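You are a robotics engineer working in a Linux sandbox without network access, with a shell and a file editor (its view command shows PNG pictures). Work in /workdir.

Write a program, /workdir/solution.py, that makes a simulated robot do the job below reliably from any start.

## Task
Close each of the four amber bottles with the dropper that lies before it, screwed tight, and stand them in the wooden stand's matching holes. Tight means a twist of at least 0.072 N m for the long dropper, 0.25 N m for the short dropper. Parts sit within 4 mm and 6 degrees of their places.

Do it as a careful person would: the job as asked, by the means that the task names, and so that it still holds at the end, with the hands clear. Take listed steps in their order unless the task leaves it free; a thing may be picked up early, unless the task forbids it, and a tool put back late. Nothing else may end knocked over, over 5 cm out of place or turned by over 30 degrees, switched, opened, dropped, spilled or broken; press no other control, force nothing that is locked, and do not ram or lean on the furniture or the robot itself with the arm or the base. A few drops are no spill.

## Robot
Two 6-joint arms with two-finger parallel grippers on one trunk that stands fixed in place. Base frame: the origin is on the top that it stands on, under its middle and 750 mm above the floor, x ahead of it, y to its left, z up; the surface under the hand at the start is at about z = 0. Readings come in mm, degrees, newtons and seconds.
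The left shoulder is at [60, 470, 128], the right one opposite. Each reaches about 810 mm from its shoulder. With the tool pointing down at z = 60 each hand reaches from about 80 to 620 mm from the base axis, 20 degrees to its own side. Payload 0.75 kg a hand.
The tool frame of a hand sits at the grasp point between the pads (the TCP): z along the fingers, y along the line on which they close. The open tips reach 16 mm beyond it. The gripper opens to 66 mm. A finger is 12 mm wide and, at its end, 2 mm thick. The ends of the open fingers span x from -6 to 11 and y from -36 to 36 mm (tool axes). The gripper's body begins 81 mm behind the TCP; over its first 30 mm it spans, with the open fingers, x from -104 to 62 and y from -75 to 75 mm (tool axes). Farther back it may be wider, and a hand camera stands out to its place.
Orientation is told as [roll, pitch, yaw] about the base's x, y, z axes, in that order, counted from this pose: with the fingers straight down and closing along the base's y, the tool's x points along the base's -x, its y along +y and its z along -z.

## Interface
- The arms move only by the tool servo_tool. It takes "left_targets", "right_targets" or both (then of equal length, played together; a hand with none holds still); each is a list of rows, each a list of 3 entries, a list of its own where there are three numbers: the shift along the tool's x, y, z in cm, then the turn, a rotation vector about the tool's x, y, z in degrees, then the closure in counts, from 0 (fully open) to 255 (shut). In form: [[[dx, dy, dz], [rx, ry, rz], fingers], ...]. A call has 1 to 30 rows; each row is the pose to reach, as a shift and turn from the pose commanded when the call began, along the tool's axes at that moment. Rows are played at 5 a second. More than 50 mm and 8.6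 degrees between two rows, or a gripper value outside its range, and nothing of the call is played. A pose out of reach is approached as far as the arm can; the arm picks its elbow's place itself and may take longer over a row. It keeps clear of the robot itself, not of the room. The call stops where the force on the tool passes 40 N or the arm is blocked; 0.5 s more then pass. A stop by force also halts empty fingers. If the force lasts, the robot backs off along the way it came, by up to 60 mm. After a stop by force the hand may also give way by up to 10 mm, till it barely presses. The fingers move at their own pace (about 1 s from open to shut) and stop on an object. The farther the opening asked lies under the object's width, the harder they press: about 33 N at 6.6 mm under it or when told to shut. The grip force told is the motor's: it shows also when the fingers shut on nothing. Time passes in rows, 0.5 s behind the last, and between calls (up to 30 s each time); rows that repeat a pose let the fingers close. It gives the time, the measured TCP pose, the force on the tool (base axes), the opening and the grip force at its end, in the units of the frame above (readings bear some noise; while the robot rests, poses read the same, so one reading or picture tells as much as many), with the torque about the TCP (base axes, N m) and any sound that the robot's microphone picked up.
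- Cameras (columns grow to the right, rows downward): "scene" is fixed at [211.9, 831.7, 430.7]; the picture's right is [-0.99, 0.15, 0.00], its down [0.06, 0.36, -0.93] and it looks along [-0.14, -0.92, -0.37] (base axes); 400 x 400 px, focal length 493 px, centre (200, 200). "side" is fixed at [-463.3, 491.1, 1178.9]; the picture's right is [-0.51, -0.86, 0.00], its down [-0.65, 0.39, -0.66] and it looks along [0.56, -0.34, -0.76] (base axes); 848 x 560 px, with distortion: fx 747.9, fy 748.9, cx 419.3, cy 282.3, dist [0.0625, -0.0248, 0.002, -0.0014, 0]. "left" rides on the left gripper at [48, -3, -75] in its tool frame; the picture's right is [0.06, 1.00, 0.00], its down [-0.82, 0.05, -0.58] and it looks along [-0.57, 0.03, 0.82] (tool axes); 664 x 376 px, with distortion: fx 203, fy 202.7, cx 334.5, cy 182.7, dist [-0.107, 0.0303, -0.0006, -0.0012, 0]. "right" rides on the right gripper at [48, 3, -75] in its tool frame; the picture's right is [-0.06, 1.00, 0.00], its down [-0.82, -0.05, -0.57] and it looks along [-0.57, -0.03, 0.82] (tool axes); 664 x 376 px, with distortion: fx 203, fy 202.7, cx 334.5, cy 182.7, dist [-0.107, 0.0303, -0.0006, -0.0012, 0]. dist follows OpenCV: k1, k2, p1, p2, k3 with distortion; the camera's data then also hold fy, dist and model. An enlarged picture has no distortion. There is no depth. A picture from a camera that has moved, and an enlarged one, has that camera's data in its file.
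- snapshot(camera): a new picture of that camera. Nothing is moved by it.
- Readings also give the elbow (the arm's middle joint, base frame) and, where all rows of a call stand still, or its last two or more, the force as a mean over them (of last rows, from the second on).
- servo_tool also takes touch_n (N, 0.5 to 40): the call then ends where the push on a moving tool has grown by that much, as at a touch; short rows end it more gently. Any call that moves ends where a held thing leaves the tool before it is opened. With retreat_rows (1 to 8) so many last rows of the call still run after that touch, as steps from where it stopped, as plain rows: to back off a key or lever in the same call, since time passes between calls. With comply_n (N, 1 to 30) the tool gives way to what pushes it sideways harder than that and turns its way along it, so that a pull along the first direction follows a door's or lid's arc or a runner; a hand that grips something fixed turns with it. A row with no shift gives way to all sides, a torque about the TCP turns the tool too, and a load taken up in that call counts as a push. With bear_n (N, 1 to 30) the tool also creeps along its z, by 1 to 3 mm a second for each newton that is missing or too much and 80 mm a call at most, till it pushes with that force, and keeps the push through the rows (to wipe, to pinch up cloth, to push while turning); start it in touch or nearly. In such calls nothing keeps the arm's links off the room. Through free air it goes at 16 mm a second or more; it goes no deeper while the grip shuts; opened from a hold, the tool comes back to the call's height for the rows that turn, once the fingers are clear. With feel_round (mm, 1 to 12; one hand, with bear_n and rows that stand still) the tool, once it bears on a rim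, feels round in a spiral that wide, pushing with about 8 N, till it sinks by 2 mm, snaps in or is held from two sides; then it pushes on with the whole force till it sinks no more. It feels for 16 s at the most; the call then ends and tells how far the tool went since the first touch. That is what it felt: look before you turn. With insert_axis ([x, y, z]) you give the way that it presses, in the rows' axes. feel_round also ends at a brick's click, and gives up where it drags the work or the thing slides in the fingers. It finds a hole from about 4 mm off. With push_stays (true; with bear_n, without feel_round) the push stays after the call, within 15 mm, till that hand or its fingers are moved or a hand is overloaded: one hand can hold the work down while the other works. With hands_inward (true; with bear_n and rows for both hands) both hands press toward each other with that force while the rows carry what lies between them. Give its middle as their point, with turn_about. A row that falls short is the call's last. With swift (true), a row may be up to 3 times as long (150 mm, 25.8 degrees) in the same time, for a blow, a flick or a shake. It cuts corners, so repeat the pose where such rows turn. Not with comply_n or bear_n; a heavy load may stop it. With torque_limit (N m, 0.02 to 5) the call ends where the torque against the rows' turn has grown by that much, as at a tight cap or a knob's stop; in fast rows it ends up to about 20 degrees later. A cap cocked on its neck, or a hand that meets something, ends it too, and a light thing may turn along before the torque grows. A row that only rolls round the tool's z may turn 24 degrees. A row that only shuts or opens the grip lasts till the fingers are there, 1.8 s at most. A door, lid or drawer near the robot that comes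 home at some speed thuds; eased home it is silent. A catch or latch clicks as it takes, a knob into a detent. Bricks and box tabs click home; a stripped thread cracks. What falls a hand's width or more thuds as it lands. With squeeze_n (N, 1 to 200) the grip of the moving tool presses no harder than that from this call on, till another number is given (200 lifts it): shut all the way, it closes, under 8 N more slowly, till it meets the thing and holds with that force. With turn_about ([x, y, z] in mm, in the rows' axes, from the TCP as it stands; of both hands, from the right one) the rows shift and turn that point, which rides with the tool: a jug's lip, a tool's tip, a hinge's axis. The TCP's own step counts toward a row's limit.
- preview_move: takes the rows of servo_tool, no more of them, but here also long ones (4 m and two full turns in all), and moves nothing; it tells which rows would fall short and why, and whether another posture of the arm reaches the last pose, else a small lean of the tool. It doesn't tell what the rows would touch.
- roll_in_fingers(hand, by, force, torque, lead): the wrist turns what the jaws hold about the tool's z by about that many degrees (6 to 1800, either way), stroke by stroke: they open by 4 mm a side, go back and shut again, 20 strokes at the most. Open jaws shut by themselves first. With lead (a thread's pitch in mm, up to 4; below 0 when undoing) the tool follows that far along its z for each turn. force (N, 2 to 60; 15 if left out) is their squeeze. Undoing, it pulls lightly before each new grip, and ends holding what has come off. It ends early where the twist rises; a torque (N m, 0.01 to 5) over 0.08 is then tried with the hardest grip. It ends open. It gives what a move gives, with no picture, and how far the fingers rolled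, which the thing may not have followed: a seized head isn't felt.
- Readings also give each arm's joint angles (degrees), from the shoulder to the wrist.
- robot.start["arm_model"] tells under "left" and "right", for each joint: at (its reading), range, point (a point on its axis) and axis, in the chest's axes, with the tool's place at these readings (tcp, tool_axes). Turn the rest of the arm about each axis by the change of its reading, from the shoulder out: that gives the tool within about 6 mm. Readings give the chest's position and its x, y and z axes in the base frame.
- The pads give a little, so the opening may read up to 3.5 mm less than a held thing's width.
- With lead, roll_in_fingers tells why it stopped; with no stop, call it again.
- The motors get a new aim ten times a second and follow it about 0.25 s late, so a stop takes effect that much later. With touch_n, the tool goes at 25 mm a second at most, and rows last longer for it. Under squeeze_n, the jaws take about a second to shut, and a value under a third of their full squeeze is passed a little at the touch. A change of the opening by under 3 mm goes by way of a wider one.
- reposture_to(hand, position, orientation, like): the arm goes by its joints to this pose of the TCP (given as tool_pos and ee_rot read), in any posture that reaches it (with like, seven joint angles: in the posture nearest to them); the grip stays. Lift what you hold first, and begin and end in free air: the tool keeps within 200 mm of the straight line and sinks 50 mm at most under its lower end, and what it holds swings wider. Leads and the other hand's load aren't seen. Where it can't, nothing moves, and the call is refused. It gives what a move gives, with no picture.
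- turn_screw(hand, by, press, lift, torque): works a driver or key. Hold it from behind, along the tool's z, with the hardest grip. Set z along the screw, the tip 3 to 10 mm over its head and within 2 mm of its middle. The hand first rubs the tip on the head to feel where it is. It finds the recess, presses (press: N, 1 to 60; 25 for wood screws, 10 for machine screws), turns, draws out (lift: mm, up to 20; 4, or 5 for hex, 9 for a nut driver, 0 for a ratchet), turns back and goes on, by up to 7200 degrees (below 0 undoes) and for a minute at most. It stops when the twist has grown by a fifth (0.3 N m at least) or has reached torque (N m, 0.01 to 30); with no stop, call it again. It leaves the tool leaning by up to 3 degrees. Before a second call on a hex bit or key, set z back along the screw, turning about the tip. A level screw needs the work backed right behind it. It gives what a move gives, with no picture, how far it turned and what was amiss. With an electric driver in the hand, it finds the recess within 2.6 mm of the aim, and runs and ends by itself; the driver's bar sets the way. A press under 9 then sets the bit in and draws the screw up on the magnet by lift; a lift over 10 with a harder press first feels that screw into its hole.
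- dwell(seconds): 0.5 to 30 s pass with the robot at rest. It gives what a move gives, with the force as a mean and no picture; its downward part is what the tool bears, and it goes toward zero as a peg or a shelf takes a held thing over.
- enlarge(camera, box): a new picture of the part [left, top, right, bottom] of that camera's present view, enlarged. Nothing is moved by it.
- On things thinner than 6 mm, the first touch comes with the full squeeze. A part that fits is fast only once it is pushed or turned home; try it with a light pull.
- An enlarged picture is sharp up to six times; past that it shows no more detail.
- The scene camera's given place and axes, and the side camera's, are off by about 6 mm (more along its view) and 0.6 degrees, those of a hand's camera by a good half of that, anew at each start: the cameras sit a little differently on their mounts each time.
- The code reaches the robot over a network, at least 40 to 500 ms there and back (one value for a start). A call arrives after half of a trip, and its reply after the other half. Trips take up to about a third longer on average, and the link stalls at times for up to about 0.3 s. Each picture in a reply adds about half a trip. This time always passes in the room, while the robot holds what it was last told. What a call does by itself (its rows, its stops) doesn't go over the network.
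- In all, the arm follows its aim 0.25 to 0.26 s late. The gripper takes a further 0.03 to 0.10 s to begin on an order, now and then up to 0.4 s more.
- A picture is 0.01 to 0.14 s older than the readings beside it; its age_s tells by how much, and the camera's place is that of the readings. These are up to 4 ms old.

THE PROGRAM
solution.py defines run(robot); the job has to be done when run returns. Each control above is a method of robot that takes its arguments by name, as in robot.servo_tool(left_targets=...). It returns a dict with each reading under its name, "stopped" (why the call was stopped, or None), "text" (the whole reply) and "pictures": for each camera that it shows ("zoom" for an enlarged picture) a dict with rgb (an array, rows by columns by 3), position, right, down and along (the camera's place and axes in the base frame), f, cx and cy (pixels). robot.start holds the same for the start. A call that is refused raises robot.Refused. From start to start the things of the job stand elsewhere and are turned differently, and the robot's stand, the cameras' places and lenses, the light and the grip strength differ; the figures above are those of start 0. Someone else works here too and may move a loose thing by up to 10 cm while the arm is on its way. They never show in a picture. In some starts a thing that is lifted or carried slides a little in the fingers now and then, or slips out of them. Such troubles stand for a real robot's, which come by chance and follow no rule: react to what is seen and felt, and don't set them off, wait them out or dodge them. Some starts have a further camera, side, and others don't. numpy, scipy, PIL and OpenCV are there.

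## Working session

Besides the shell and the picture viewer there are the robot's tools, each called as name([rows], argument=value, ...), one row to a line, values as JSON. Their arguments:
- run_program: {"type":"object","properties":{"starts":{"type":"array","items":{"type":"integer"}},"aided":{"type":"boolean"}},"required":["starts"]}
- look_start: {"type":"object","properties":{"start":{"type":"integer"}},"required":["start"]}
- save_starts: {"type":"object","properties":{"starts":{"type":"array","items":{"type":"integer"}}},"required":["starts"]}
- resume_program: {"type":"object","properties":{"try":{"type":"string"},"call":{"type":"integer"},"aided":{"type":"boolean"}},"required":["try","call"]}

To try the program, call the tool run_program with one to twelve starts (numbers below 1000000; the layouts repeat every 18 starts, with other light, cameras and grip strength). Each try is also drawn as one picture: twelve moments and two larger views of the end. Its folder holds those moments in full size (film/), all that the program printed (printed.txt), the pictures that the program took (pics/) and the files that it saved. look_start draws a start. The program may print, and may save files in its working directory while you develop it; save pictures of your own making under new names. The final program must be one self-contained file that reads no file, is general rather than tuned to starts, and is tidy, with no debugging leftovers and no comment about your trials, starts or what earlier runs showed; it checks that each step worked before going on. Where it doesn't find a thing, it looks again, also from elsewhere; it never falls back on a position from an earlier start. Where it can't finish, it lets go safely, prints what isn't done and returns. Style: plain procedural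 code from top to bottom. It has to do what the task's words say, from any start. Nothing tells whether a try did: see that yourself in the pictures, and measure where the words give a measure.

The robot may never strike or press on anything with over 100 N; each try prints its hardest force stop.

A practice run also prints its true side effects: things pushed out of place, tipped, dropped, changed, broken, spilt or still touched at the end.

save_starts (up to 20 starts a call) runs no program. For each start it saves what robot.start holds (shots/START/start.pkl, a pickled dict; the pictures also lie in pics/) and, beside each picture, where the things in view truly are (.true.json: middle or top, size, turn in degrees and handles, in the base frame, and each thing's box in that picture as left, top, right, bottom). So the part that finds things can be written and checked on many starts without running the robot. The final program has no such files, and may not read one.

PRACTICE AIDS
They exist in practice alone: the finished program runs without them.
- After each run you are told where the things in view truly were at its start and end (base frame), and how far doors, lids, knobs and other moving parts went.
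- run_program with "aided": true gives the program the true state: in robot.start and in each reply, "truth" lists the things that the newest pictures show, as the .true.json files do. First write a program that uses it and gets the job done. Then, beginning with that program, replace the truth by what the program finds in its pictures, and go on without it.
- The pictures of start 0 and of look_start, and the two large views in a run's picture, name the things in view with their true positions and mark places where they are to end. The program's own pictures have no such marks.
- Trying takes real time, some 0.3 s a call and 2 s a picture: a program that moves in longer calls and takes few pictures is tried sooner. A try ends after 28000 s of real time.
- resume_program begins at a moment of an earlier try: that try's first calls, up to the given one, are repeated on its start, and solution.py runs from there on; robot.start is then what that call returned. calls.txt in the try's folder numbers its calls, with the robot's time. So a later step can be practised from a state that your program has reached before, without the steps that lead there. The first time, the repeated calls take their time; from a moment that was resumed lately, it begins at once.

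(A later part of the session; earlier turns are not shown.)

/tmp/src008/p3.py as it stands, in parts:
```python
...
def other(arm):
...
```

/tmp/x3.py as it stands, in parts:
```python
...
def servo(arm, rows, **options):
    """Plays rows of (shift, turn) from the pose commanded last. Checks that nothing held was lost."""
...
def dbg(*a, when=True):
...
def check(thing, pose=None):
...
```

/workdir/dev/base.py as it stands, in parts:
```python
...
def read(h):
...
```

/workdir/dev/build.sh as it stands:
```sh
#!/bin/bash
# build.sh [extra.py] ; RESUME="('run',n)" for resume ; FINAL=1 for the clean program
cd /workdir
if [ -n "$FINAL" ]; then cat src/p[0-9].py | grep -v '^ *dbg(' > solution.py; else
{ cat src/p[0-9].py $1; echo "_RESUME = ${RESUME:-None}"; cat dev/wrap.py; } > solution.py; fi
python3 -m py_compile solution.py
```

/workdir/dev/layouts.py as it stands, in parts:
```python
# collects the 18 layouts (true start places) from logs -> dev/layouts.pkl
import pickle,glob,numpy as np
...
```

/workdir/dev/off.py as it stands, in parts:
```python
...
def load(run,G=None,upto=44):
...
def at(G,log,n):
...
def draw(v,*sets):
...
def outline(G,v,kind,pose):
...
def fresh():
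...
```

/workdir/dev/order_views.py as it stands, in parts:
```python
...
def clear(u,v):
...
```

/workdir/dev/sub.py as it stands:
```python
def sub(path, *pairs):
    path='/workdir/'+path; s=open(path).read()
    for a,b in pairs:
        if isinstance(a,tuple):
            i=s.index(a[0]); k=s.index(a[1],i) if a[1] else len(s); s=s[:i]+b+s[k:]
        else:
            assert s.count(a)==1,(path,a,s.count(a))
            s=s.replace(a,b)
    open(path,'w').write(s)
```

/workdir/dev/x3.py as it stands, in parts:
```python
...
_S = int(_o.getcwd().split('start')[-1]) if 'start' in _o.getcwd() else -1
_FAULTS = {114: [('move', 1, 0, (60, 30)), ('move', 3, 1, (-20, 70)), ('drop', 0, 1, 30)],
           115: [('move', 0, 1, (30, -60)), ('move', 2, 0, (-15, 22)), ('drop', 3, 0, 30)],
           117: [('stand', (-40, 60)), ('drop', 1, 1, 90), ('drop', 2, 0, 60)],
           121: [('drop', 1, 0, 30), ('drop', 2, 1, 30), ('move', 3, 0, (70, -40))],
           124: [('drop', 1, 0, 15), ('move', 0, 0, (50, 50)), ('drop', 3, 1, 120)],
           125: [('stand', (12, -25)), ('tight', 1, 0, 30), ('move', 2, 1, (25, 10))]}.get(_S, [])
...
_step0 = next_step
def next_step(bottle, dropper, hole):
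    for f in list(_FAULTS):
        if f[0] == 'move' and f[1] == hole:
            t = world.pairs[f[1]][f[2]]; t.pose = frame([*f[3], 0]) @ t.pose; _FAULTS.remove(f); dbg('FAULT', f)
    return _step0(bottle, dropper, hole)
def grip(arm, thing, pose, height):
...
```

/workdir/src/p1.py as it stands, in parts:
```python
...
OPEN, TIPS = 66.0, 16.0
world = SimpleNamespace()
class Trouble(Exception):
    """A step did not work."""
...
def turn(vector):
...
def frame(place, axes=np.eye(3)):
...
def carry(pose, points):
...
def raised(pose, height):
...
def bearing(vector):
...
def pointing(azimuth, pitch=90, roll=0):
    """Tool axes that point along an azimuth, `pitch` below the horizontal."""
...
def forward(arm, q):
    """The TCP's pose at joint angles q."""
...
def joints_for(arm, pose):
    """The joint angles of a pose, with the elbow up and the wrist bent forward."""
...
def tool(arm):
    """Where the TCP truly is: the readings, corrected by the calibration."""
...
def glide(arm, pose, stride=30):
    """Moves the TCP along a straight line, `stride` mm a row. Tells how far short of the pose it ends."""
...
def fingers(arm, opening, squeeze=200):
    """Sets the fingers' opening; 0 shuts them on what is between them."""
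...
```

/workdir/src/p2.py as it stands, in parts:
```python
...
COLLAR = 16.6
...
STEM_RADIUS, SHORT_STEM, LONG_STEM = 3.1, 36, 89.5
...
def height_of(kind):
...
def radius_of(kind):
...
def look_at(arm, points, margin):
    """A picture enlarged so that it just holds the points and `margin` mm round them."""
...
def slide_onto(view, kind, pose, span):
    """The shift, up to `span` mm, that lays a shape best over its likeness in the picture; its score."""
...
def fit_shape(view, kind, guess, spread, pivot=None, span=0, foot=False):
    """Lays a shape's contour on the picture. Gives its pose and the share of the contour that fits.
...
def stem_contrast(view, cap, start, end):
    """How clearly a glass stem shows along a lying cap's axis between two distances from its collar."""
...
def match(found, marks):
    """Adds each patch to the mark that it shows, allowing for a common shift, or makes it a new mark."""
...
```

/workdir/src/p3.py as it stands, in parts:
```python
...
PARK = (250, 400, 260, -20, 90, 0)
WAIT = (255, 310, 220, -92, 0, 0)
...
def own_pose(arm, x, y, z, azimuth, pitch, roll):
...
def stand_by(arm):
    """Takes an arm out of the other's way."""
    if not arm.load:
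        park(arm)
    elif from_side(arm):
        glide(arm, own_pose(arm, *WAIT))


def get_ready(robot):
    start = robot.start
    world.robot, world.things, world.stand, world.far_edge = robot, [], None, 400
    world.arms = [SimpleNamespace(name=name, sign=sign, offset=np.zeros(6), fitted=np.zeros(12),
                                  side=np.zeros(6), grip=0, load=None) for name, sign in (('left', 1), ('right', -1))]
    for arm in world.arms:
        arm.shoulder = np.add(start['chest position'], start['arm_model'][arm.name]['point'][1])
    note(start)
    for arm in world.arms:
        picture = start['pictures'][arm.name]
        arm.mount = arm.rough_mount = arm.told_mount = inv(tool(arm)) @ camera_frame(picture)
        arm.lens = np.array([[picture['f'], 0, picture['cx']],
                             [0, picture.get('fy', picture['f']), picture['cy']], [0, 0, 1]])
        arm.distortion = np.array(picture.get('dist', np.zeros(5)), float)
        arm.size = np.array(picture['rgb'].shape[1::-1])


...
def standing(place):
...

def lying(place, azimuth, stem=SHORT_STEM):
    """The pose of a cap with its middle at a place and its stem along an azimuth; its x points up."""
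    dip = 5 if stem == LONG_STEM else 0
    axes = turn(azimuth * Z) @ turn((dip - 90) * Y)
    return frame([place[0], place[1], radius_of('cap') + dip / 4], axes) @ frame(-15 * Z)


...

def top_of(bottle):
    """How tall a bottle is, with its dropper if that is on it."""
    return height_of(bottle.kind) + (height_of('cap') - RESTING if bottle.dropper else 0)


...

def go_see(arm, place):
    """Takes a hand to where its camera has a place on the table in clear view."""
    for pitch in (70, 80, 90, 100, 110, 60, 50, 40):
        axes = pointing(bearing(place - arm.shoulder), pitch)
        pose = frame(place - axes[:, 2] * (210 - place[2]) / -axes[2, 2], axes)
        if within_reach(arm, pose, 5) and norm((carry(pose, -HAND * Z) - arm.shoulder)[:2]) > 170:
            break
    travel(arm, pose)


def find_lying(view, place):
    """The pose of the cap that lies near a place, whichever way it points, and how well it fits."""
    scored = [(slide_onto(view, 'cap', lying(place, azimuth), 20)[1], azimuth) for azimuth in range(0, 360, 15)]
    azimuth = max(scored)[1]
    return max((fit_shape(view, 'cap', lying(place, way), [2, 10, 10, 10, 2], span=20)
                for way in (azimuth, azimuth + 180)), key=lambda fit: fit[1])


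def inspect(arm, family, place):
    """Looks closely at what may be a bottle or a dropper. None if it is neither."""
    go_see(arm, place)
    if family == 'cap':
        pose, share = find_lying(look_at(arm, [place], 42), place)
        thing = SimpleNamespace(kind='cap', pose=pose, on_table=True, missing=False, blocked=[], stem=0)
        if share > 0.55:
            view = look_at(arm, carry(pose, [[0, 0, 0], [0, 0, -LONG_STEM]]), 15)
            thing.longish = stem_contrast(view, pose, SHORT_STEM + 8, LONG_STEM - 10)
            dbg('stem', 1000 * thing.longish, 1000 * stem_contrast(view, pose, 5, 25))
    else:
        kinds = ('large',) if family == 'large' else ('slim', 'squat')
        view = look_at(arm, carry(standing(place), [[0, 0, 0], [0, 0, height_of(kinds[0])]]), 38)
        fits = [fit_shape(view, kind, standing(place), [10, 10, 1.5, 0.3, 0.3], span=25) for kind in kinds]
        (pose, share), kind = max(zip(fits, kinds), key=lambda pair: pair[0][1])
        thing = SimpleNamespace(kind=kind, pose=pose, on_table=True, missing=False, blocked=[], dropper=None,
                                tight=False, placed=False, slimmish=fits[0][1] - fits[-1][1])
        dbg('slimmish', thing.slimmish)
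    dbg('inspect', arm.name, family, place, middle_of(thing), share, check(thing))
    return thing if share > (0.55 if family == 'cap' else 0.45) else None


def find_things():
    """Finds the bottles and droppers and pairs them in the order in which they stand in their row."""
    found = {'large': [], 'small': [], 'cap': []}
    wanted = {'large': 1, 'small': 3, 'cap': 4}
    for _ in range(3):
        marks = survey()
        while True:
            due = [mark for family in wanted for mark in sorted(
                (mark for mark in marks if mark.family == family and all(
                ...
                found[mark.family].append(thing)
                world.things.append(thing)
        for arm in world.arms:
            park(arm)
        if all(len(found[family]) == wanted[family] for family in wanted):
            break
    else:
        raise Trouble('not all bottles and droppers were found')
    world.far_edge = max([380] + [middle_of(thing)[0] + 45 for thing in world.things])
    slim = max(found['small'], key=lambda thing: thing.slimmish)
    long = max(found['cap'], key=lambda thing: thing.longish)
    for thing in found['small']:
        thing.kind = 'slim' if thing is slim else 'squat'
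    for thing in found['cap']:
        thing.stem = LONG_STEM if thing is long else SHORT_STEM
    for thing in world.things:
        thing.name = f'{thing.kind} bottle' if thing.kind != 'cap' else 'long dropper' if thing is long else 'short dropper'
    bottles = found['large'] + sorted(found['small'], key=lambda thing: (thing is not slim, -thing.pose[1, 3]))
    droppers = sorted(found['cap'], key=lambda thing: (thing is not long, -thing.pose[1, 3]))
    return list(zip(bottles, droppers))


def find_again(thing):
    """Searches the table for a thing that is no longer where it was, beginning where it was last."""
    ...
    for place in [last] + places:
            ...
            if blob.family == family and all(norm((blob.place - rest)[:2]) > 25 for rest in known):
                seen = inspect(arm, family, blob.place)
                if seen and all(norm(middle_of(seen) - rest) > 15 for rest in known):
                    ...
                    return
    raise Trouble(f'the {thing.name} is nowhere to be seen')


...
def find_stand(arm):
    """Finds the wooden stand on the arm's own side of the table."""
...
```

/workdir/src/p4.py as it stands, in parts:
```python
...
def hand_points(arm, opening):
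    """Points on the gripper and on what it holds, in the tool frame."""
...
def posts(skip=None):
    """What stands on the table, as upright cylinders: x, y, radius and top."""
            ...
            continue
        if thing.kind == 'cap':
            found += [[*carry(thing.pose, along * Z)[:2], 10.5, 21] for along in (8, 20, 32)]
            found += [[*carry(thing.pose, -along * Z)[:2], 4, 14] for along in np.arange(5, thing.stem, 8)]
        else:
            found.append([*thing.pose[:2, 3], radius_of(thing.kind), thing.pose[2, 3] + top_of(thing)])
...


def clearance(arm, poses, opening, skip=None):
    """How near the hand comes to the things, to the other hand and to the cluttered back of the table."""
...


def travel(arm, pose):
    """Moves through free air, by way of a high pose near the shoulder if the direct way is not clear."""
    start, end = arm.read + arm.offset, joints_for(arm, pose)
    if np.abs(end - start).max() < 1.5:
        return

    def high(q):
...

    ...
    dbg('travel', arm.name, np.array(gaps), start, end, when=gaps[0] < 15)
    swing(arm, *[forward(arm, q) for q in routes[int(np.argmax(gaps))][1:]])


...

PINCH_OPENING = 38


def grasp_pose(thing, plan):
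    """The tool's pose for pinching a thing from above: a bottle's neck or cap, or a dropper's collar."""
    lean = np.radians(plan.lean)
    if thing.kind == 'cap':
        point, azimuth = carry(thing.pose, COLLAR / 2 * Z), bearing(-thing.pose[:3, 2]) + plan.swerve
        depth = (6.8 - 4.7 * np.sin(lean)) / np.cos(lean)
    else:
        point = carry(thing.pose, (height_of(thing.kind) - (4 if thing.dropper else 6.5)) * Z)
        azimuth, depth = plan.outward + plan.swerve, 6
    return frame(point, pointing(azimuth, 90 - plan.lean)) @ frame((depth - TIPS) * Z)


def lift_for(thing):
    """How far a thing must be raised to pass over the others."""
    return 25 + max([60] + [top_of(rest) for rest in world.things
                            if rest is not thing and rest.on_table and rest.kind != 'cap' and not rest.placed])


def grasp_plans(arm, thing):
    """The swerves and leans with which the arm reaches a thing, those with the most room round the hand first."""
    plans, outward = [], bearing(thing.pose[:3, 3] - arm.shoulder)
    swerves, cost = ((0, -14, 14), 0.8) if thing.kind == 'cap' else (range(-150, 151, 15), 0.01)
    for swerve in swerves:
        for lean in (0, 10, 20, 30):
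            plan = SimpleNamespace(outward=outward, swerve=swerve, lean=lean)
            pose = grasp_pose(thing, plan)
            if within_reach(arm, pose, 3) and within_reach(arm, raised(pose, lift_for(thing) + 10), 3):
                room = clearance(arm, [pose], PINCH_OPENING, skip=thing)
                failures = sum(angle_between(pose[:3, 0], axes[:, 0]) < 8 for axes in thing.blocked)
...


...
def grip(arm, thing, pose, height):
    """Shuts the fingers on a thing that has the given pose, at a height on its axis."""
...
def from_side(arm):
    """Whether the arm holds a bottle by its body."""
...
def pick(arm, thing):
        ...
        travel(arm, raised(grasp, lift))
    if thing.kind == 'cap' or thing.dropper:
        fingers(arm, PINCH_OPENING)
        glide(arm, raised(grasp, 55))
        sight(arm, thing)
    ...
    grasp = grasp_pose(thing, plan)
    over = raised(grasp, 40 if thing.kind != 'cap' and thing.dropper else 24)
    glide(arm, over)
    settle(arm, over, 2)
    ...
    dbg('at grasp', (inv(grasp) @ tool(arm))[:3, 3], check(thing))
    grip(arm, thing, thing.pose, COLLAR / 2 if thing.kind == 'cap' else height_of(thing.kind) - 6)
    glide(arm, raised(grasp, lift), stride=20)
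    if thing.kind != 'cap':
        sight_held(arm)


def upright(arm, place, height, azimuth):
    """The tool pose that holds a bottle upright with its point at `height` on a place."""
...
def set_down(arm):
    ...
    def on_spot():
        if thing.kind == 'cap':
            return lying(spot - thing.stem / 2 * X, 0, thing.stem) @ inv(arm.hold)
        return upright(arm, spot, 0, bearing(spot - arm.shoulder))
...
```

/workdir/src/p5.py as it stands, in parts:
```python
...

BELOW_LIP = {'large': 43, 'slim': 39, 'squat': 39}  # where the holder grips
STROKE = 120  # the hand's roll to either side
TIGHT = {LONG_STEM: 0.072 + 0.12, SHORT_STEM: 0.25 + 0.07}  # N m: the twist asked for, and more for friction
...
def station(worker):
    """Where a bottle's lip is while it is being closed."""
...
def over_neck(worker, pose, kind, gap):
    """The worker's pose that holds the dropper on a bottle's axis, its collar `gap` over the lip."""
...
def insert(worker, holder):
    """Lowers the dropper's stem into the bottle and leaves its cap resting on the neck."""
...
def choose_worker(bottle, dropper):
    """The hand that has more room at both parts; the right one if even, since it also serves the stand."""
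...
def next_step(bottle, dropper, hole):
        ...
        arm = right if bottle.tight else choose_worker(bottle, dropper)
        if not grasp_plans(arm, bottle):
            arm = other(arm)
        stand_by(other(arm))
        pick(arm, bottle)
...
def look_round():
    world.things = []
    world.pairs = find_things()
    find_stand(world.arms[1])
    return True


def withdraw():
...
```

```bash
cd /workdir
python3 - <<'E'
import sys; sys.path.insert(0,'dev')
from sub import sub
sub('src/p3.py',
("robot, [], None, 400","robot, [], None, 370"),
("    elif from_side(arm):\n        glide(arm, own_pose(arm, *WAIT))\n",
 "    elif from_side(arm) and tool(arm)[2, 2] > -0.5:\n        glide(arm, own_pose(arm, *WAIT))\n    elif from_side(arm):\n        travel(arm, own_pose(arm, *WAIT))\n"),
(("def lying(place","def top_of"),
'''def lying(kind, place, azimuth, dip=0):
    """The pose of a thing that lies with its middle at a place and its stem or foot along an azimuth."""
    axes = turn(azimuth * Z) @ turn((dip - 90) * Y)
    return frame([place[0], place[1], radius_of(kind) + dip / 4], axes) @ frame(-middle_height(kind) * Z)


def lies(thing):
    return abs(thing.pose[2, 2]) < 0.5


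def middle_height(kind):
    return 15 if kind == 'cap' else height_of(kind) / 2


def middle_of(thing):
    return carry(thing.pose, middle_height(thing.kind) * Z)


'''),
(("def find_lying","def inspect"),
'''def fit_lying(view, kind, place):
    """The pose of a thing that lies near a place, whichever way it points, and how well it fits."""
    azimuth = max(range(0, 360, 15), key=lambda way: slide_onto(view, kind, lying(kind, place, way), 20)[1])
    return max((fit_shape(view, kind, lying(kind, place, way), [2, 10, 10, 10, 2], span=20)
                for way in (azimuth, azimuth + 180)), key=lambda fit: fit[1])


def fit_standing(view, kind, place):
    return fit_shape(view, kind, standing(place), [10, 10, 1.5, 0.3, 0.3], span=25)


'''),
(("    go_see(arm, place)\n    if family == 'cap':","def find_things"),
'''    go_see(arm, place)
    thing = SimpleNamespace(on_table=True, missing=False, blocked=[], dip=0, dropper=None, tight=False, placed=False)
    if family == 'cap':
        thing.kind = 'cap'
        thing.pose, share = fit_lying(look_at(arm, [place], 42), 'cap', place)
        if share > 0.45:
            view = look_at(arm, carry(thing.pose, [[0, 0, 0], [0, 0, -LONG_STEM]]), 15)
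            thing.longish = stem_contrast(view, thing.pose, SHORT_STEM + 8, LONG_STEM - 10)
            dbg('stem', 1000 * thing.longish, 1000 * stem_contrast(view, thing.pose, 5, 25))
    else:
        kinds = ('large',) if family == 'large' else ('slim', 'squat')
        view = look_at(arm, carry(standing(place), [[0, 0, 0], [0, 0, height_of(kinds[0])]]), 38)
        fits = [fit_standing(view, kind, place) for kind in kinds]
        (thing.pose, share), thing.kind = max(zip(fits, kinds), key=lambda pair: pair[0][1])
        thing.slimmish = fits[0][1] - fits[-1][1]
        dbg('slimmish', thing.slimmish)
    dbg('inspect', arm.name, family, place, middle_of(thing), share, check(thing))
    return thing if share > 0.45 else None


'''),
("    world.far_edge = max([380] + [middle_of(thing)[0] + 45 for thing in world.things])\n",""),
("        thing.stem = LONG_STEM if thing is long else SHORT_STEM\n","        thing.stem, thing.dip = (LONG_STEM, 5) if thing is long else (SHORT_STEM, 0)\n"),
(("                seen = inspect(arm, family, blob.place)","    raise Trouble(f'the {thing.name} is nowhere"),
'''                go_see(arm, blob.place)
                view = look_at(arm, [blob.place], 27 + middle_height(thing.kind))
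                ways = [fit_lying] if family == 'cap' else [fit_lying, fit_standing]
                pose, share = max((way(view, thing.kind, blob.place) for way in ways), key=lambda fit: fit[1])
                dbg('again', arm.name, thing.kind, blob.place, pose[:3, 2], share, check(thing, pose))
                if share > 0.4 and all(norm(carry(pose, middle_height(thing.kind) * Z) - rest) > 15 for rest in known):
                    thing.pose, thing.on_table, thing.missing = pose, True, False
                    return
'''),
)
sub('src/p4.py',
(("def clearance(arm","def travel"),
'''def clutter_gap(points, edge):
    """How near points come to the clutter at the back of the table, which begins at x = edge."""
    left = points[points[:, 1] > -90]
    return min(np.maximum(edge + behind - left[:, 0], left[:, 2] - height).min(initial=np.inf)
               for behind, height in ((0, 130), (15, 185), (65, 300)))


def clearance(arm, poses, opening, target=None):
    """How near the hand comes to the other hand, to the clutter and to the things, but for its target."""
    points = np.vstack([carry(pose, hand_points(arm, opening)) for pose in poses])
    cylinders = posts(target)
    beside = norm(points[:, None, :2] - cylinders[:, :2], axis=2) - cylinders[:, 2]
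    mate = carry(tool(other(arm)), hand_points(other(arm), other(arm).width))
    edge = max(world.far_edge, middle_of(target)[0] + 45) if target else world.far_edge
    return min(np.maximum(beside, points[:, 2:] - cylinders[:, 3]).min(), clutter_gap(points, edge),
               norm(points[::3, None] - mate, axis=2).min() - 15)


def drawn_back(arm, pose):
    """The joint angles of a pose, drawn straight back till the hand is clear of the clutter."""
    while clutter_gap(carry(pose, hand_points(arm, arm.width)), world.far_edge) < 15:
        pose = frame(-10 * X) @ pose
    return joints_for(arm, pose)


'''),
('''    start, end = arm.read + arm.offset, joints_for(arm, pose)
    if np.abs(end - start).max() < 1.5:
        return
''','''    if np.abs(joints_for(arm, pose) - arm.read - arm.offset).max() < 1.5:
        return
    start, end = drawn_back(arm, tool(arm)), drawn_back(arm, pose)
'''),
("for q in routes[int(np.argmax(gaps))][1:]])","for q in routes[int(np.argmax(gaps))]], pose)"),
(("PINCH_OPENING = 38","def lift_for"),
'''PINCH_OPENING = 38
BELOW_LIP = {'large': 43, 'slim': 39, 'squat': 39}  # where a bottle is gripped from the side


def fallen(thing):
    return thing.kind != 'cap' and lies(thing)


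def opening_for(thing):
    return OPEN if fallen(thing) else PINCH_OPENING


def grasp_height(thing):
    """Where on its axis a thing is picked up: by the collar, by the neck or, a fallen bottle, by the body."""
    if thing.kind == 'cap':
        return COLLAR / 2
    return height_of(thing.kind) - (BELOW_LIP[thing.kind] if lies(thing) else 4 if thing.dropper else 6.5)


def grasp_pose(thing, plan):
    """The tool's pose for pinching a thing from above."""
    azimuth, depth, lean = plan.outward, 6, np.radians(plan.lean)
    if lies(thing):
        azimuth = bearing(thing.pose[:3, 2] if fallen(thing) else -thing.pose[:3, 2])
        depth = (radius_of(thing.kind) - 3.5 - 4.7 * np.sin(lean)) / np.cos(lean)
    axes = pointing(azimuth + plan.swerve, 90 - plan.lean)
    return frame(carry(thing.pose, grasp_height(thing) * Z), axes) @ frame((depth - TIPS) * Z)


'''),
("((0, -14, 14), 0.8) if thing.kind == 'cap' else","((0, -14, 14), 0.8) if lies(thing) else"),
("        for lean in (0, 10, 20, 30):","        for lean in (0, 10) if fallen(thing) else (0, 10, 20, 30):"),
("clearance(arm, [pose], PINCH_OPENING, skip=thing)","clearance(arm, [pose], opening_for(thing), thing)"),
('''    if thing.kind == 'cap':
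        kind, spread = 'cap', [2, 6, 6, 6, 1.5]
        guess = lying(middle_of(thing), bearing(-thing.pose[:3, 2]), thing.stem)
''','''    if lies(thing):
        kind, spread = thing.kind, [2, 6, 6, 6, 1.5]
        guess = lying(kind, middle_of(thing), bearing(-thing.pose[:3, 2]), thing.dip)
'''),
('''    if thing.kind == 'cap' or thing.dropper:
        fingers(arm, PINCH_OPENING)
''','''    if lies(thing) or thing.dropper:
        fingers(arm, opening_for(thing))
'''),
("    over = raised(grasp, 40 if thing.kind != 'cap' and thing.dropper else 24)\n","    over = raised(grasp, 40 if thing.dropper or fallen(thing) else 24)\n"),
("    grip(arm, thing, thing.pose, COLLAR / 2 if thing.kind == 'cap' else height_of(thing.kind) - 6)\n    glide(arm, raised(grasp, lift), stride=20)\n",
 "    grip(arm, thing, thing.pose, grasp_height(thing))\n    glide(arm, raised(grasp, lift), stride=20)\n    if fallen(thing):\n        world.mismatch = world.mismatch_above = np.zeros(3)\n        stand_by(arm)\n"),
("lying(spot - thing.stem / 2 * X, 0, thing.stem)","lying('cap', spot - thing.stem / 2 * X, 0, thing.dip)"),
)
sub('src/p5.py',
("BELOW_LIP = {'large': 43, 'slim': 39, 'squat': 39}  # where the holder grips\n",""),
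('''    world.things = []
    world.pairs = find_things()
    find_stand(world.arms[1])
''','''    world.things = []
    world.pairs = find_things()
    find_stand(world.arms[1])
    behind_parts = max(middle_of(thing)[0] for thing in world.things) + 45
    world.far_edge = max(world.far_edge, min(behind_parts, world.stand[0, 3] + 70))
'''),
)
E
grep -n "kind != 'cap' and\|kind == 'cap'" src/p[1345].py | cut -c1-170
```

```text
src/p1.py:125:            if lost.missing and lost.kind != 'cap' and lost.dropper and not lost.tight:
src/p3.py:102:    return 15 if kind == 'cap' else height_of(kind) / 2
src/p3.py:211:             and (rest.kind == 'cap') == (thing.kind == 'cap')]
src/p3.py:235:        if thing.kind != 'cap' and thing.placed:
src/p4.py:12:    if arm.load and arm.load.kind == 'cap':
src/p4.py:25:        if thing.kind == 'cap':
src/p4.py:84:    return thing.kind != 'cap' and lies(thing)
src/p4.py:93:    if thing.kind == 'cap':
src/p4.py:111:                            if rest is not thing and rest.on_table and rest.kind != 'cap' and not rest.placed])
src/p4.py:144:    if share < (0.55 if kind == 'cap' else 0.4):
src/p4.py:174:    return bool(arm.load) and arm.load.kind != 'cap' and abs(arm.hold[0, 2]) > 0.8
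src/p4.py:180:    if thing.kind == 'cap' or from_side(arm):
src/p4.py:257:        if thing.kind == 'cap':
src/p4.py:266:    thing.pose, thing.on_table = held(arm) if thing.kind == 'cap' else standing(held(arm)[:3, 3]), True
src/p5.py:292:    clear = 20 + max([50] + [top_of(rest) for rest in world.things if rest.kind != 'cap' and rest.placed])
```

```bash
cd /workdir && python3 - <<'E'
import sys; sys.path.insert(0,'dev')
from sub import sub
sub('src/p1.py',("lost.missing and lost.kind != 'cap' and lost.dropper","lost.missing and lost.dropper"))
sub('src/p3.py',("        if thing.kind != 'cap' and thing.placed:","        if thing.placed:"))
sub('src/p5.py',("if rest.kind != 'cap' and rest.placed])","if rest.placed])"),
("        if not grasp_plans(arm, bottle):\n            arm = other(arm)\n",
 "        if fallen(bottle):  # the hand that picks it up has it by the body, and so is its holder\n            arm = other(arm)\n        if not grasp_plans(arm, bottle):\n            arm = other(arm)\n"))
E
dev/build.sh; grep -n 'inspect' runs/015_start117/dbg.txt runs/015_start121/dbg.txt | grep -E ' 0\.[0-2][0-9]? <' | cut -c1-150 | head -12
cat > dev/v8.py <<'E'
import sys,re; sys.path.insert(0,'dev')
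from off import *
ims=[]
for run,kind in (('015_start117','squat'),('015_start121','slim')):
    G,log=load(run); k=0
    for l in open(f'runs/{run}/dbg.txt'):
        m=re.match(r'\[(\d+) \d+s\] inspect \w+ small \[([^\]]*)\] \[[^\]]*\] (\S+)',l)
        if m and int(m[1])>80 and k<4:
            k+=1; v=at(G,log,int(m[1])); place=np.array(m[2].split(),float)
            p,s=G['fit_lying'](v,kind,place); q,s2=G['fit_standing'](v,kind,place)
            T=[t for t in G['truth'](kind) if t['tilt']>45]
            print(run,m[1],place,s,s2,G['carry'](p,28.5*G['Z']),G['bearing'](p[:3,2]),[(t['centre'],t['yaw']) for t in T])
            ims.append(cv2.resize(draw(v,outline(G,v,kind,p)),(400,300)))
cv2.imwrite('pics/m1.png',np.vstack([np.hstack(ims[:4]),np.hstack(ims[4:8])]))
E
python3 dev/v8.py
```

```text
runs/015_start117/dbg.txt:169:[449 753s] inspect left small [166.1 280.8  25. ] [155.6 276.9  27.4] 0.29 <squat err [-11.4  -3.1  13.2] tilt 0.3/90>
runs/015_start117/dbg.txt:171:[453 757s] inspect left small [166.2 281.2  25. ] [155.4 277.   27.4] 0.29 <squat err [-11.6  -3.   13.1] tilt 0.4/90>
runs/015_start117/dbg.txt:174:[455 761s] inspect left small [519.3 248.   25. ] [503.8 253.3  28.1] 0.06 <squat err [ 2.078e+02  1.433e+02 -1.000e-01]
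runs/015_start117/dbg.txt:177:[459 769s] inspect left small [495.6 223.4  25. ] [495.6 223.4  29. ] 0.0 <squat err [199.6 113.4   0. ] tilt 0.0/0>
runs/015_start117/dbg.txt:180:[472 793s] inspect right small [164.4 250.   25. ] [162.1 263.8  30.7] 0.21 <squat err [ -4.9 -16.2  16.5] tilt 0.1/90>
runs/015_start117/dbg.txt:183:[485 815s] inspect left small [166.1 280.8  25. ] [156.2 276.6  27.8] 0.25 <squat err [-10.8  -3.4  13.5] tilt 0.4/90>
runs/015_start117/dbg.txt:185:[489 819s] inspect left small [166.3 281.   25. ] [155.3 277.4  27.3] 0.26 <squat err [-11.7  -2.6  13.1] tilt 0.4/90>
runs/015_start117/dbg.txt:188:[491 823s] inspect left small [520.5 247.5  25. ] [507.1 255.7  28.8] 0.07 <squat err [ 2.111e+02  1.457e+02 -2.000e-01]
runs/015_start117/dbg.txt:191:[495 831s] inspect left small [496.1 223.7  25. ] [496.1 223.7  29. ] 0.0 <squat err [200.1 113.7   0. ] tilt 0.0/0>
runs/015_start117/dbg.txt:194:[508 855s] inspect right small [164.8 249.1  25. ] [161.2 260.1  29.9] 0.15 <squat err [ -5.8 -19.9  15.7] tilt 0.0/90>
runs/015_start117/dbg.txt:197:[522 878s] inspect left small [166.3 280.7  25. ] [155.8 276.8  27.6] 0.28 <squat err [-11.2  -3.2  13.3] tilt 0.4/90>
runs/015_start117/dbg.txt:199:[526 882s] inspect left small [166.1 281.1  25. ] [154.9 277.3  28.8] 0.26 <squat err [-12.1  -2.7  13.8] tilt 0.4/90>Traceback (most recent call last):
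  File "/workdir/dev/v8.py", line 5, in <module>
    G,log=load(run); k=0
          ~~~~^^^^^
  File "/workdir/dev/off.py", line 12, in load
    G['get_ready'](p); G['survey']()
                       ~~~~~~~~~~~^^
  File "solution.py", line 737, in survey
    swing(arm, own_pose(arm, *viewpoint))
    ~~~~~^^^^^^^^^^^^^^^^^^^^^^^^^^^^^^^^
  File "solution.py", line 189, in swing
    raise Trouble(f'the {arm.name} arm was held up on its way')
sol.Trouble: the left arm was held up on its way
```

View /workdir/pics/m1.png

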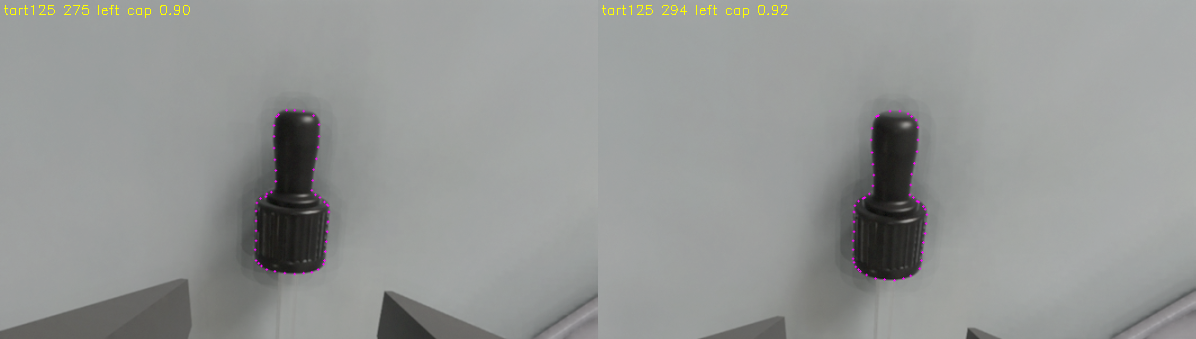

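```bash
cd /workdir && python3 - <<'E'
import sys; sys.path.insert(0,'dev')
from sub import sub
sub('src/p3.py',("            break\n    travel(arm, pose)\n","            break\n    travel(arm, forward(arm, drawn_back(arm, pose)))\n"))
sub('dev/off.py',("        G['get_ready'](p); G['survey']()\n",
"""        H={'__name__':'sol'}; exec(compile(open(f'/workdir/dev/sol_{run[:3]}.py').read(),'old','exec'),H)
        H['_D']['proxy']=q=H['_Proxy'](None,log,60); H['_D']['file']=io.StringIO(); H['get_ready'](q); H['withdraw'](); H['survey']()
        W.__dict__.update(H['world'].__dict__); W.robot=p
"""))
E
dev/build.sh; python3 dev/v8.py
```

```text
015_start117 449 [166.1 280.8  25. ] 0.9383886255924171 0.27564102564102566 [171.4 279.3  13.6] 11.005175784706049 [([167.0, 280.0, 14.0], -78.0)]
015_start117 453 [166.2 281.2  25. ] 0.9241706161137441 0.26282051282051283 [171.2 279.4  13.7] 11.064187604911389 [([167.0, 280.0, 14.0], -78.0)]
015_start117 455 [519.3 248.   25. ] 0.0660377358490566 0.05202312138728324 [504.1 255.4  13.7] 168.37387446721672 [([167.0, 280.0, 14.0], -78.0)]
015_start117 459 [495.6 223.4  25. ] 0.0 0.0 [495.5 223.6  14. ] 120.00000000000001 [([167.0, 280.0, 14.0], -78.0)]
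015_start121 251 [320.  419.8  25. ] 0.9362745098039216 0.10975609756097561 [323.6 417.6  11.5] -131.95129353653098 [([326.0, 418.0, 12.0], 138.0)]
015_start121 255 [319.1 419.2  25. ] 0.9306930693069307 0.1144578313253012 [323.6 417.7  11.5] -131.96178981158334 [([326.0, 418.0, 12.0], 138.0)]
015_start121 257 [398.6  -4.5  25. ] 0.41708542713567837 0.6538461538461539 [414.3 -36.3  13.9] -58.070059939337966 [([326.0, 418.0, 12.0], 138.0)]
015_start121 267 [537.2 235.9  25. ] 0.0 0.0 [537.7 236.   12.4] -165.00000000000003 [([326.0, 418.0, 12.0], 138.0)]
```

View /workdir/pics/m1.png

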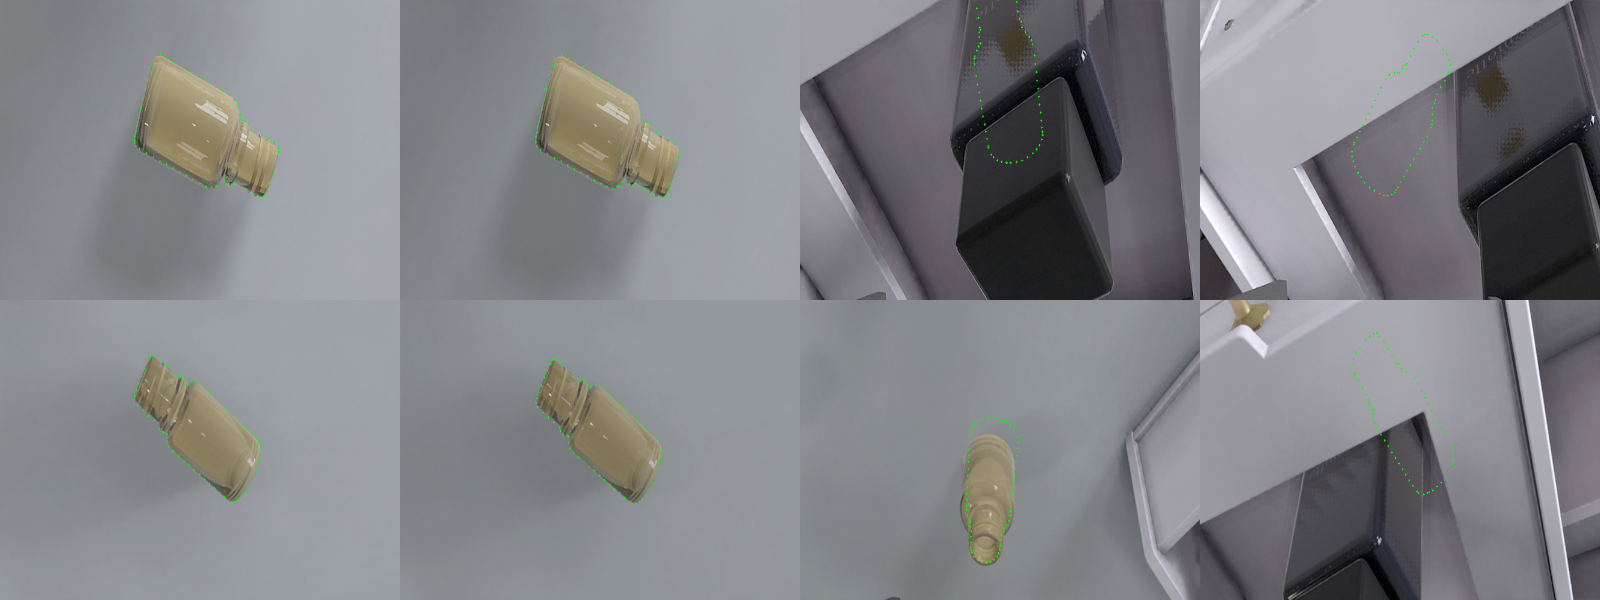

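```bash
cd /workdir && python3 - <<'E'
import sys; sys.path.insert(0,'dev')
from sub import sub
sub('src/p3.py',(("                ways = [fit_lying] if","                dbg('again'"),
'''                pose, share = fit_lying(view, thing.kind, blob.place)
                if family != 'cap' and share < 0.55:
                    pose, share = fit_standing(view, thing.kind, blob.place)
'''))
E
cat > dev/v9.py <<'E'
import sys; sys.path.insert(0,'dev')
from off import *
from types import SimpleNamespace as S
G=fresh(); globals().update(G)
L=pickle.load(open('dev/layouts.pkl','rb'))
paths=[]
def fake_swing(arm,*poses):
    stops=[arm.read]+[joints_for(arm,p) for p in poses]
    for a,b in zip(stops,stops[1:]):
        for q in np.linspace(a,b,15): paths.append(carry(forward(arm,q),hand_points(arm,arm.width)))
    arm.read=stops[-1]
G['swing']=fake_swing
def gap(org):
    P=np.vstack(paths); paths.clear(); g=1e9
    for x0,h in ((-92,90),(-77,128),(-58,175),(0,260)):
        g=min(g,np.max([org[0]+x0-P[:,0],np.abs(P[:,1]-org[1])-192,P[:,2]-h],axis=0).min())
    return int(g)
for k in sorted(L):
    T=L[k]; st=next(t for t in T if 'stand' in t['name'])['centre']; org=np.add(st,[155,528,0])
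    world.arms=[S(name=n,sign=s,offset=np.zeros(6),load=None,width=38,shoulder=np.array([60,470*s,128.])) for n,s in (('left',1),('right',-1))]
    def mk(t):
        o=S(on_table=True,blocked=[],dip=0,dropper=None,tight=False,placed=False)
        if 'bottle' in t['name']: o.kind=t['name'].split()[0]; o.pose=standing(t['centre'])
        else:
            az=t['yaw']+90; o.kind='cap'; o.stem,o.dip=(LONG_STEM,5) if 'long' in t['name'] else (SHORT_STEM,0)
            o.pose=lying('cap',np.array(t['centre'])-(t['size'][2]/2-24.6)*turn(az*Z)[:,0],az,o.dip)
        return o
    world.things=[mk(t) for t in T if 'dropper' in t['name']]
    mx=max(middle_of(t)[0] for t in world.things)+45; world.far_edge=max(370,min(mx,st[0]+70))
    B=sorted([t for t in world.things if t.kind!='cap'],key=lambda t:(['large','slim','squat'].index(t.kind),-t.pose[1,3])); D=sorted([t for t in world.things if t.kind=='cap'],key=lambda t:(-t.stem,-t.pose[1,3]))
    out=[]
    for b,d in zip(B,D):
        for a in world.arms: a.read=joints_for(a,own_pose(a,*PARK)); a.load=None
        w=choose_worker(b,d); s=w.name[0]
        for t in (b,d):
            pl=grasp_plans(w,t)
            if not pl: s+=' none'; t.on_table=False; continue
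            g=grasp_pose(t,pl[0]); travel(w,raised(g,lift_for(t))); paths.append(carry(g,hand_points(w,38))); g1=gap(org)
            w.load,w.hold,t.on_table=t,inv(g)@t.pose,False
            if t is b: travel(w,upright(w,station(w),height_of(t.kind),0))
            else:
                if tool(w)[2,0]<0.5: travel(w,own_pose(w,250,150,260,-20,90,0))
                travel(w,over_neck(w,frame(station(w)-height_of(b.kind)*Z),b.kind,t.stem+30))
            s+=f' L{pl[0].lean}m{pl[0].merit:.0f}g{min(g1,gap(org))}'; w.load=None
        out.append(s)
    print(k,int(mx),int(world.far_edge),' | '.join(out))
E
time python3 dev/v9.py
```

```text
0 329 370 l L0m18g133 L0m18g99 | l L0m17g68 L0m18g105 | l L0m18g99 L20m15g64 | r L0m18g121 L0m18g111
1 451 451 l L0m18g143 L0m18g126 | l L0m18g111 L20m15g41 | l L30m13g33 L20m15g60 | r L0m18g141 L0m18g85
2 430 420 l L0m18g133 L0m18g53 | l L0m17g32 L0m18g32 | l L0m18g102 L0m18g60 | r L0m18g41 L0m18g14
3 397 397 l L0m18g98 L0m18g128 | l L0m18g111 L30m2g60 | l L0m18g115 L0m18g127 | r L0m18g135 L0m18g103
4 408 408 l L0m18g133 L0m18g103 | l L0m18g115 L0m18g34 | l L0m18g90 L0m18g44 | r L0m18g61 L30m14g41
5 397 397 l L0m18g68 L0m18g58 | l L0m18g130 L0m18g87 | l L30m13g42 L0m18g45 | r L0m18g118 L0m18g112
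6 322 370 l L0m18g67 L0m18g45 | l L0m18g38 L0m18g50 | l L0m18g83 L0m18g34 | r L0m18g95 L0m18g76
7 464 464 l L0m18g143 L0m18g119 | l L0m18g111 L0m18g48 | l L30m13g29 L0m18g42 | r L0m18g143 L0m18g63
8 300 370 l L0m18g24 L0m18g45 | l L0m18g100 L0m18g50 | r L0m13g86 L0m18g81 | r L0m18g99 L0m18g81
9 429 420 l L0m18g40 L0m18g59 | l L0m18g122 L0m18g72 | l L0m18g133 L0m18g64 | r L20m15g53 L30m14g31
10 448 448 l L0m18g143 L0m18g131 | l L0m18g140 L0m18g49 | l L30m13g37 L20m15g39 | l L0m18g111 L20m15g64
11 448 448 l L0m18g47 L0m18g72 | l L0m18g133 L10m16g46 | l L0m18g143 L0m18g51 | l L30m13g42 L0m18g34
12 324 370 l L0m18g125 L0m12g47 | l L0m16g120 L10m10g51 | l L0m18g110 L20m15g64 | r L0m18g118 L0m18g67
13 457 457 l L0m18g143 L0m18g106 | l L0m18g38 L0m18g103 | r L30m13g50 L0m18g147 | r L0m18g85 L0m18g34
14 406 406 l L0m18g66 L0m18g77 | l L30m13g34 L0m18g88 | l L20m15g35 L20m15g56 | r L0m18g121 L0m18g63
15 397 397 l L0m18g103 L0m18g83 | l L0m18g143 L0m18g141 | l L0m18g122 L30m14g73 | r L0m18g97 L30m11g66
16 426 426 l L0m18g141 L0m18g109 | l L0m18g89 L20m-7g32 | r L0m18g143 L0m18g143 | r L0m18g83 L0m18g113
17 466 420 l L10m16g22 L0m18g36 | l L0m18g115 L0m18g34 | r L0m18g37 L0m18g114 | r L20m15g145 L0m18g66
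real	0m31.499s
user	0m31.493s
sys	0m0.188s
```

```bash
cd /workdir && python3 - <<'E'
import sys; sys.path.insert(0,'dev')
from sub import sub
sub('dev/x3.py',(("_FAULTS = {",".get(_S"),'''_FAULTS = {161: [('drop', 2, 0, 60)], 135: [('drop', 2, 0, 60), ('drop', 3, 0, 45)], 139: [('drop', 1, 0, 30), ('drop', 3, 0, 80)],
           126: [('tight', 1, 0, 30), ('side', 3)], 128: [('tight', 0, 0, 20), ('drop', 2, 0, 40)],
           130: [('tight', 1, 0, 70), ('drop', 0, 0, 20)], 132: [('side', 1), ('tight', 2, 0, 45)]}'''),
("    return _step0(bottle, dropper, hole)",'''        arm = next((a for a in world.arms if a.load is bottle and from_side(a)), None)
        if f[0] == 'side' and f[1] == hole and arm:
            _FAULTS.remove(f); dbg('FAULT', f)
            world.robot.servo_tool(**{arm.name + '_targets': [[[0, 0, 0], [0, 0, 0], 110]] * 3})
            servo(arm, np.zeros((8, 2, 3)))
    return _step0(bottle, dropper, hole)'''))
E
dev/build.sh dev/x3.py && cp solution.py dev/sol_016.py
```

```text
(no output)
```

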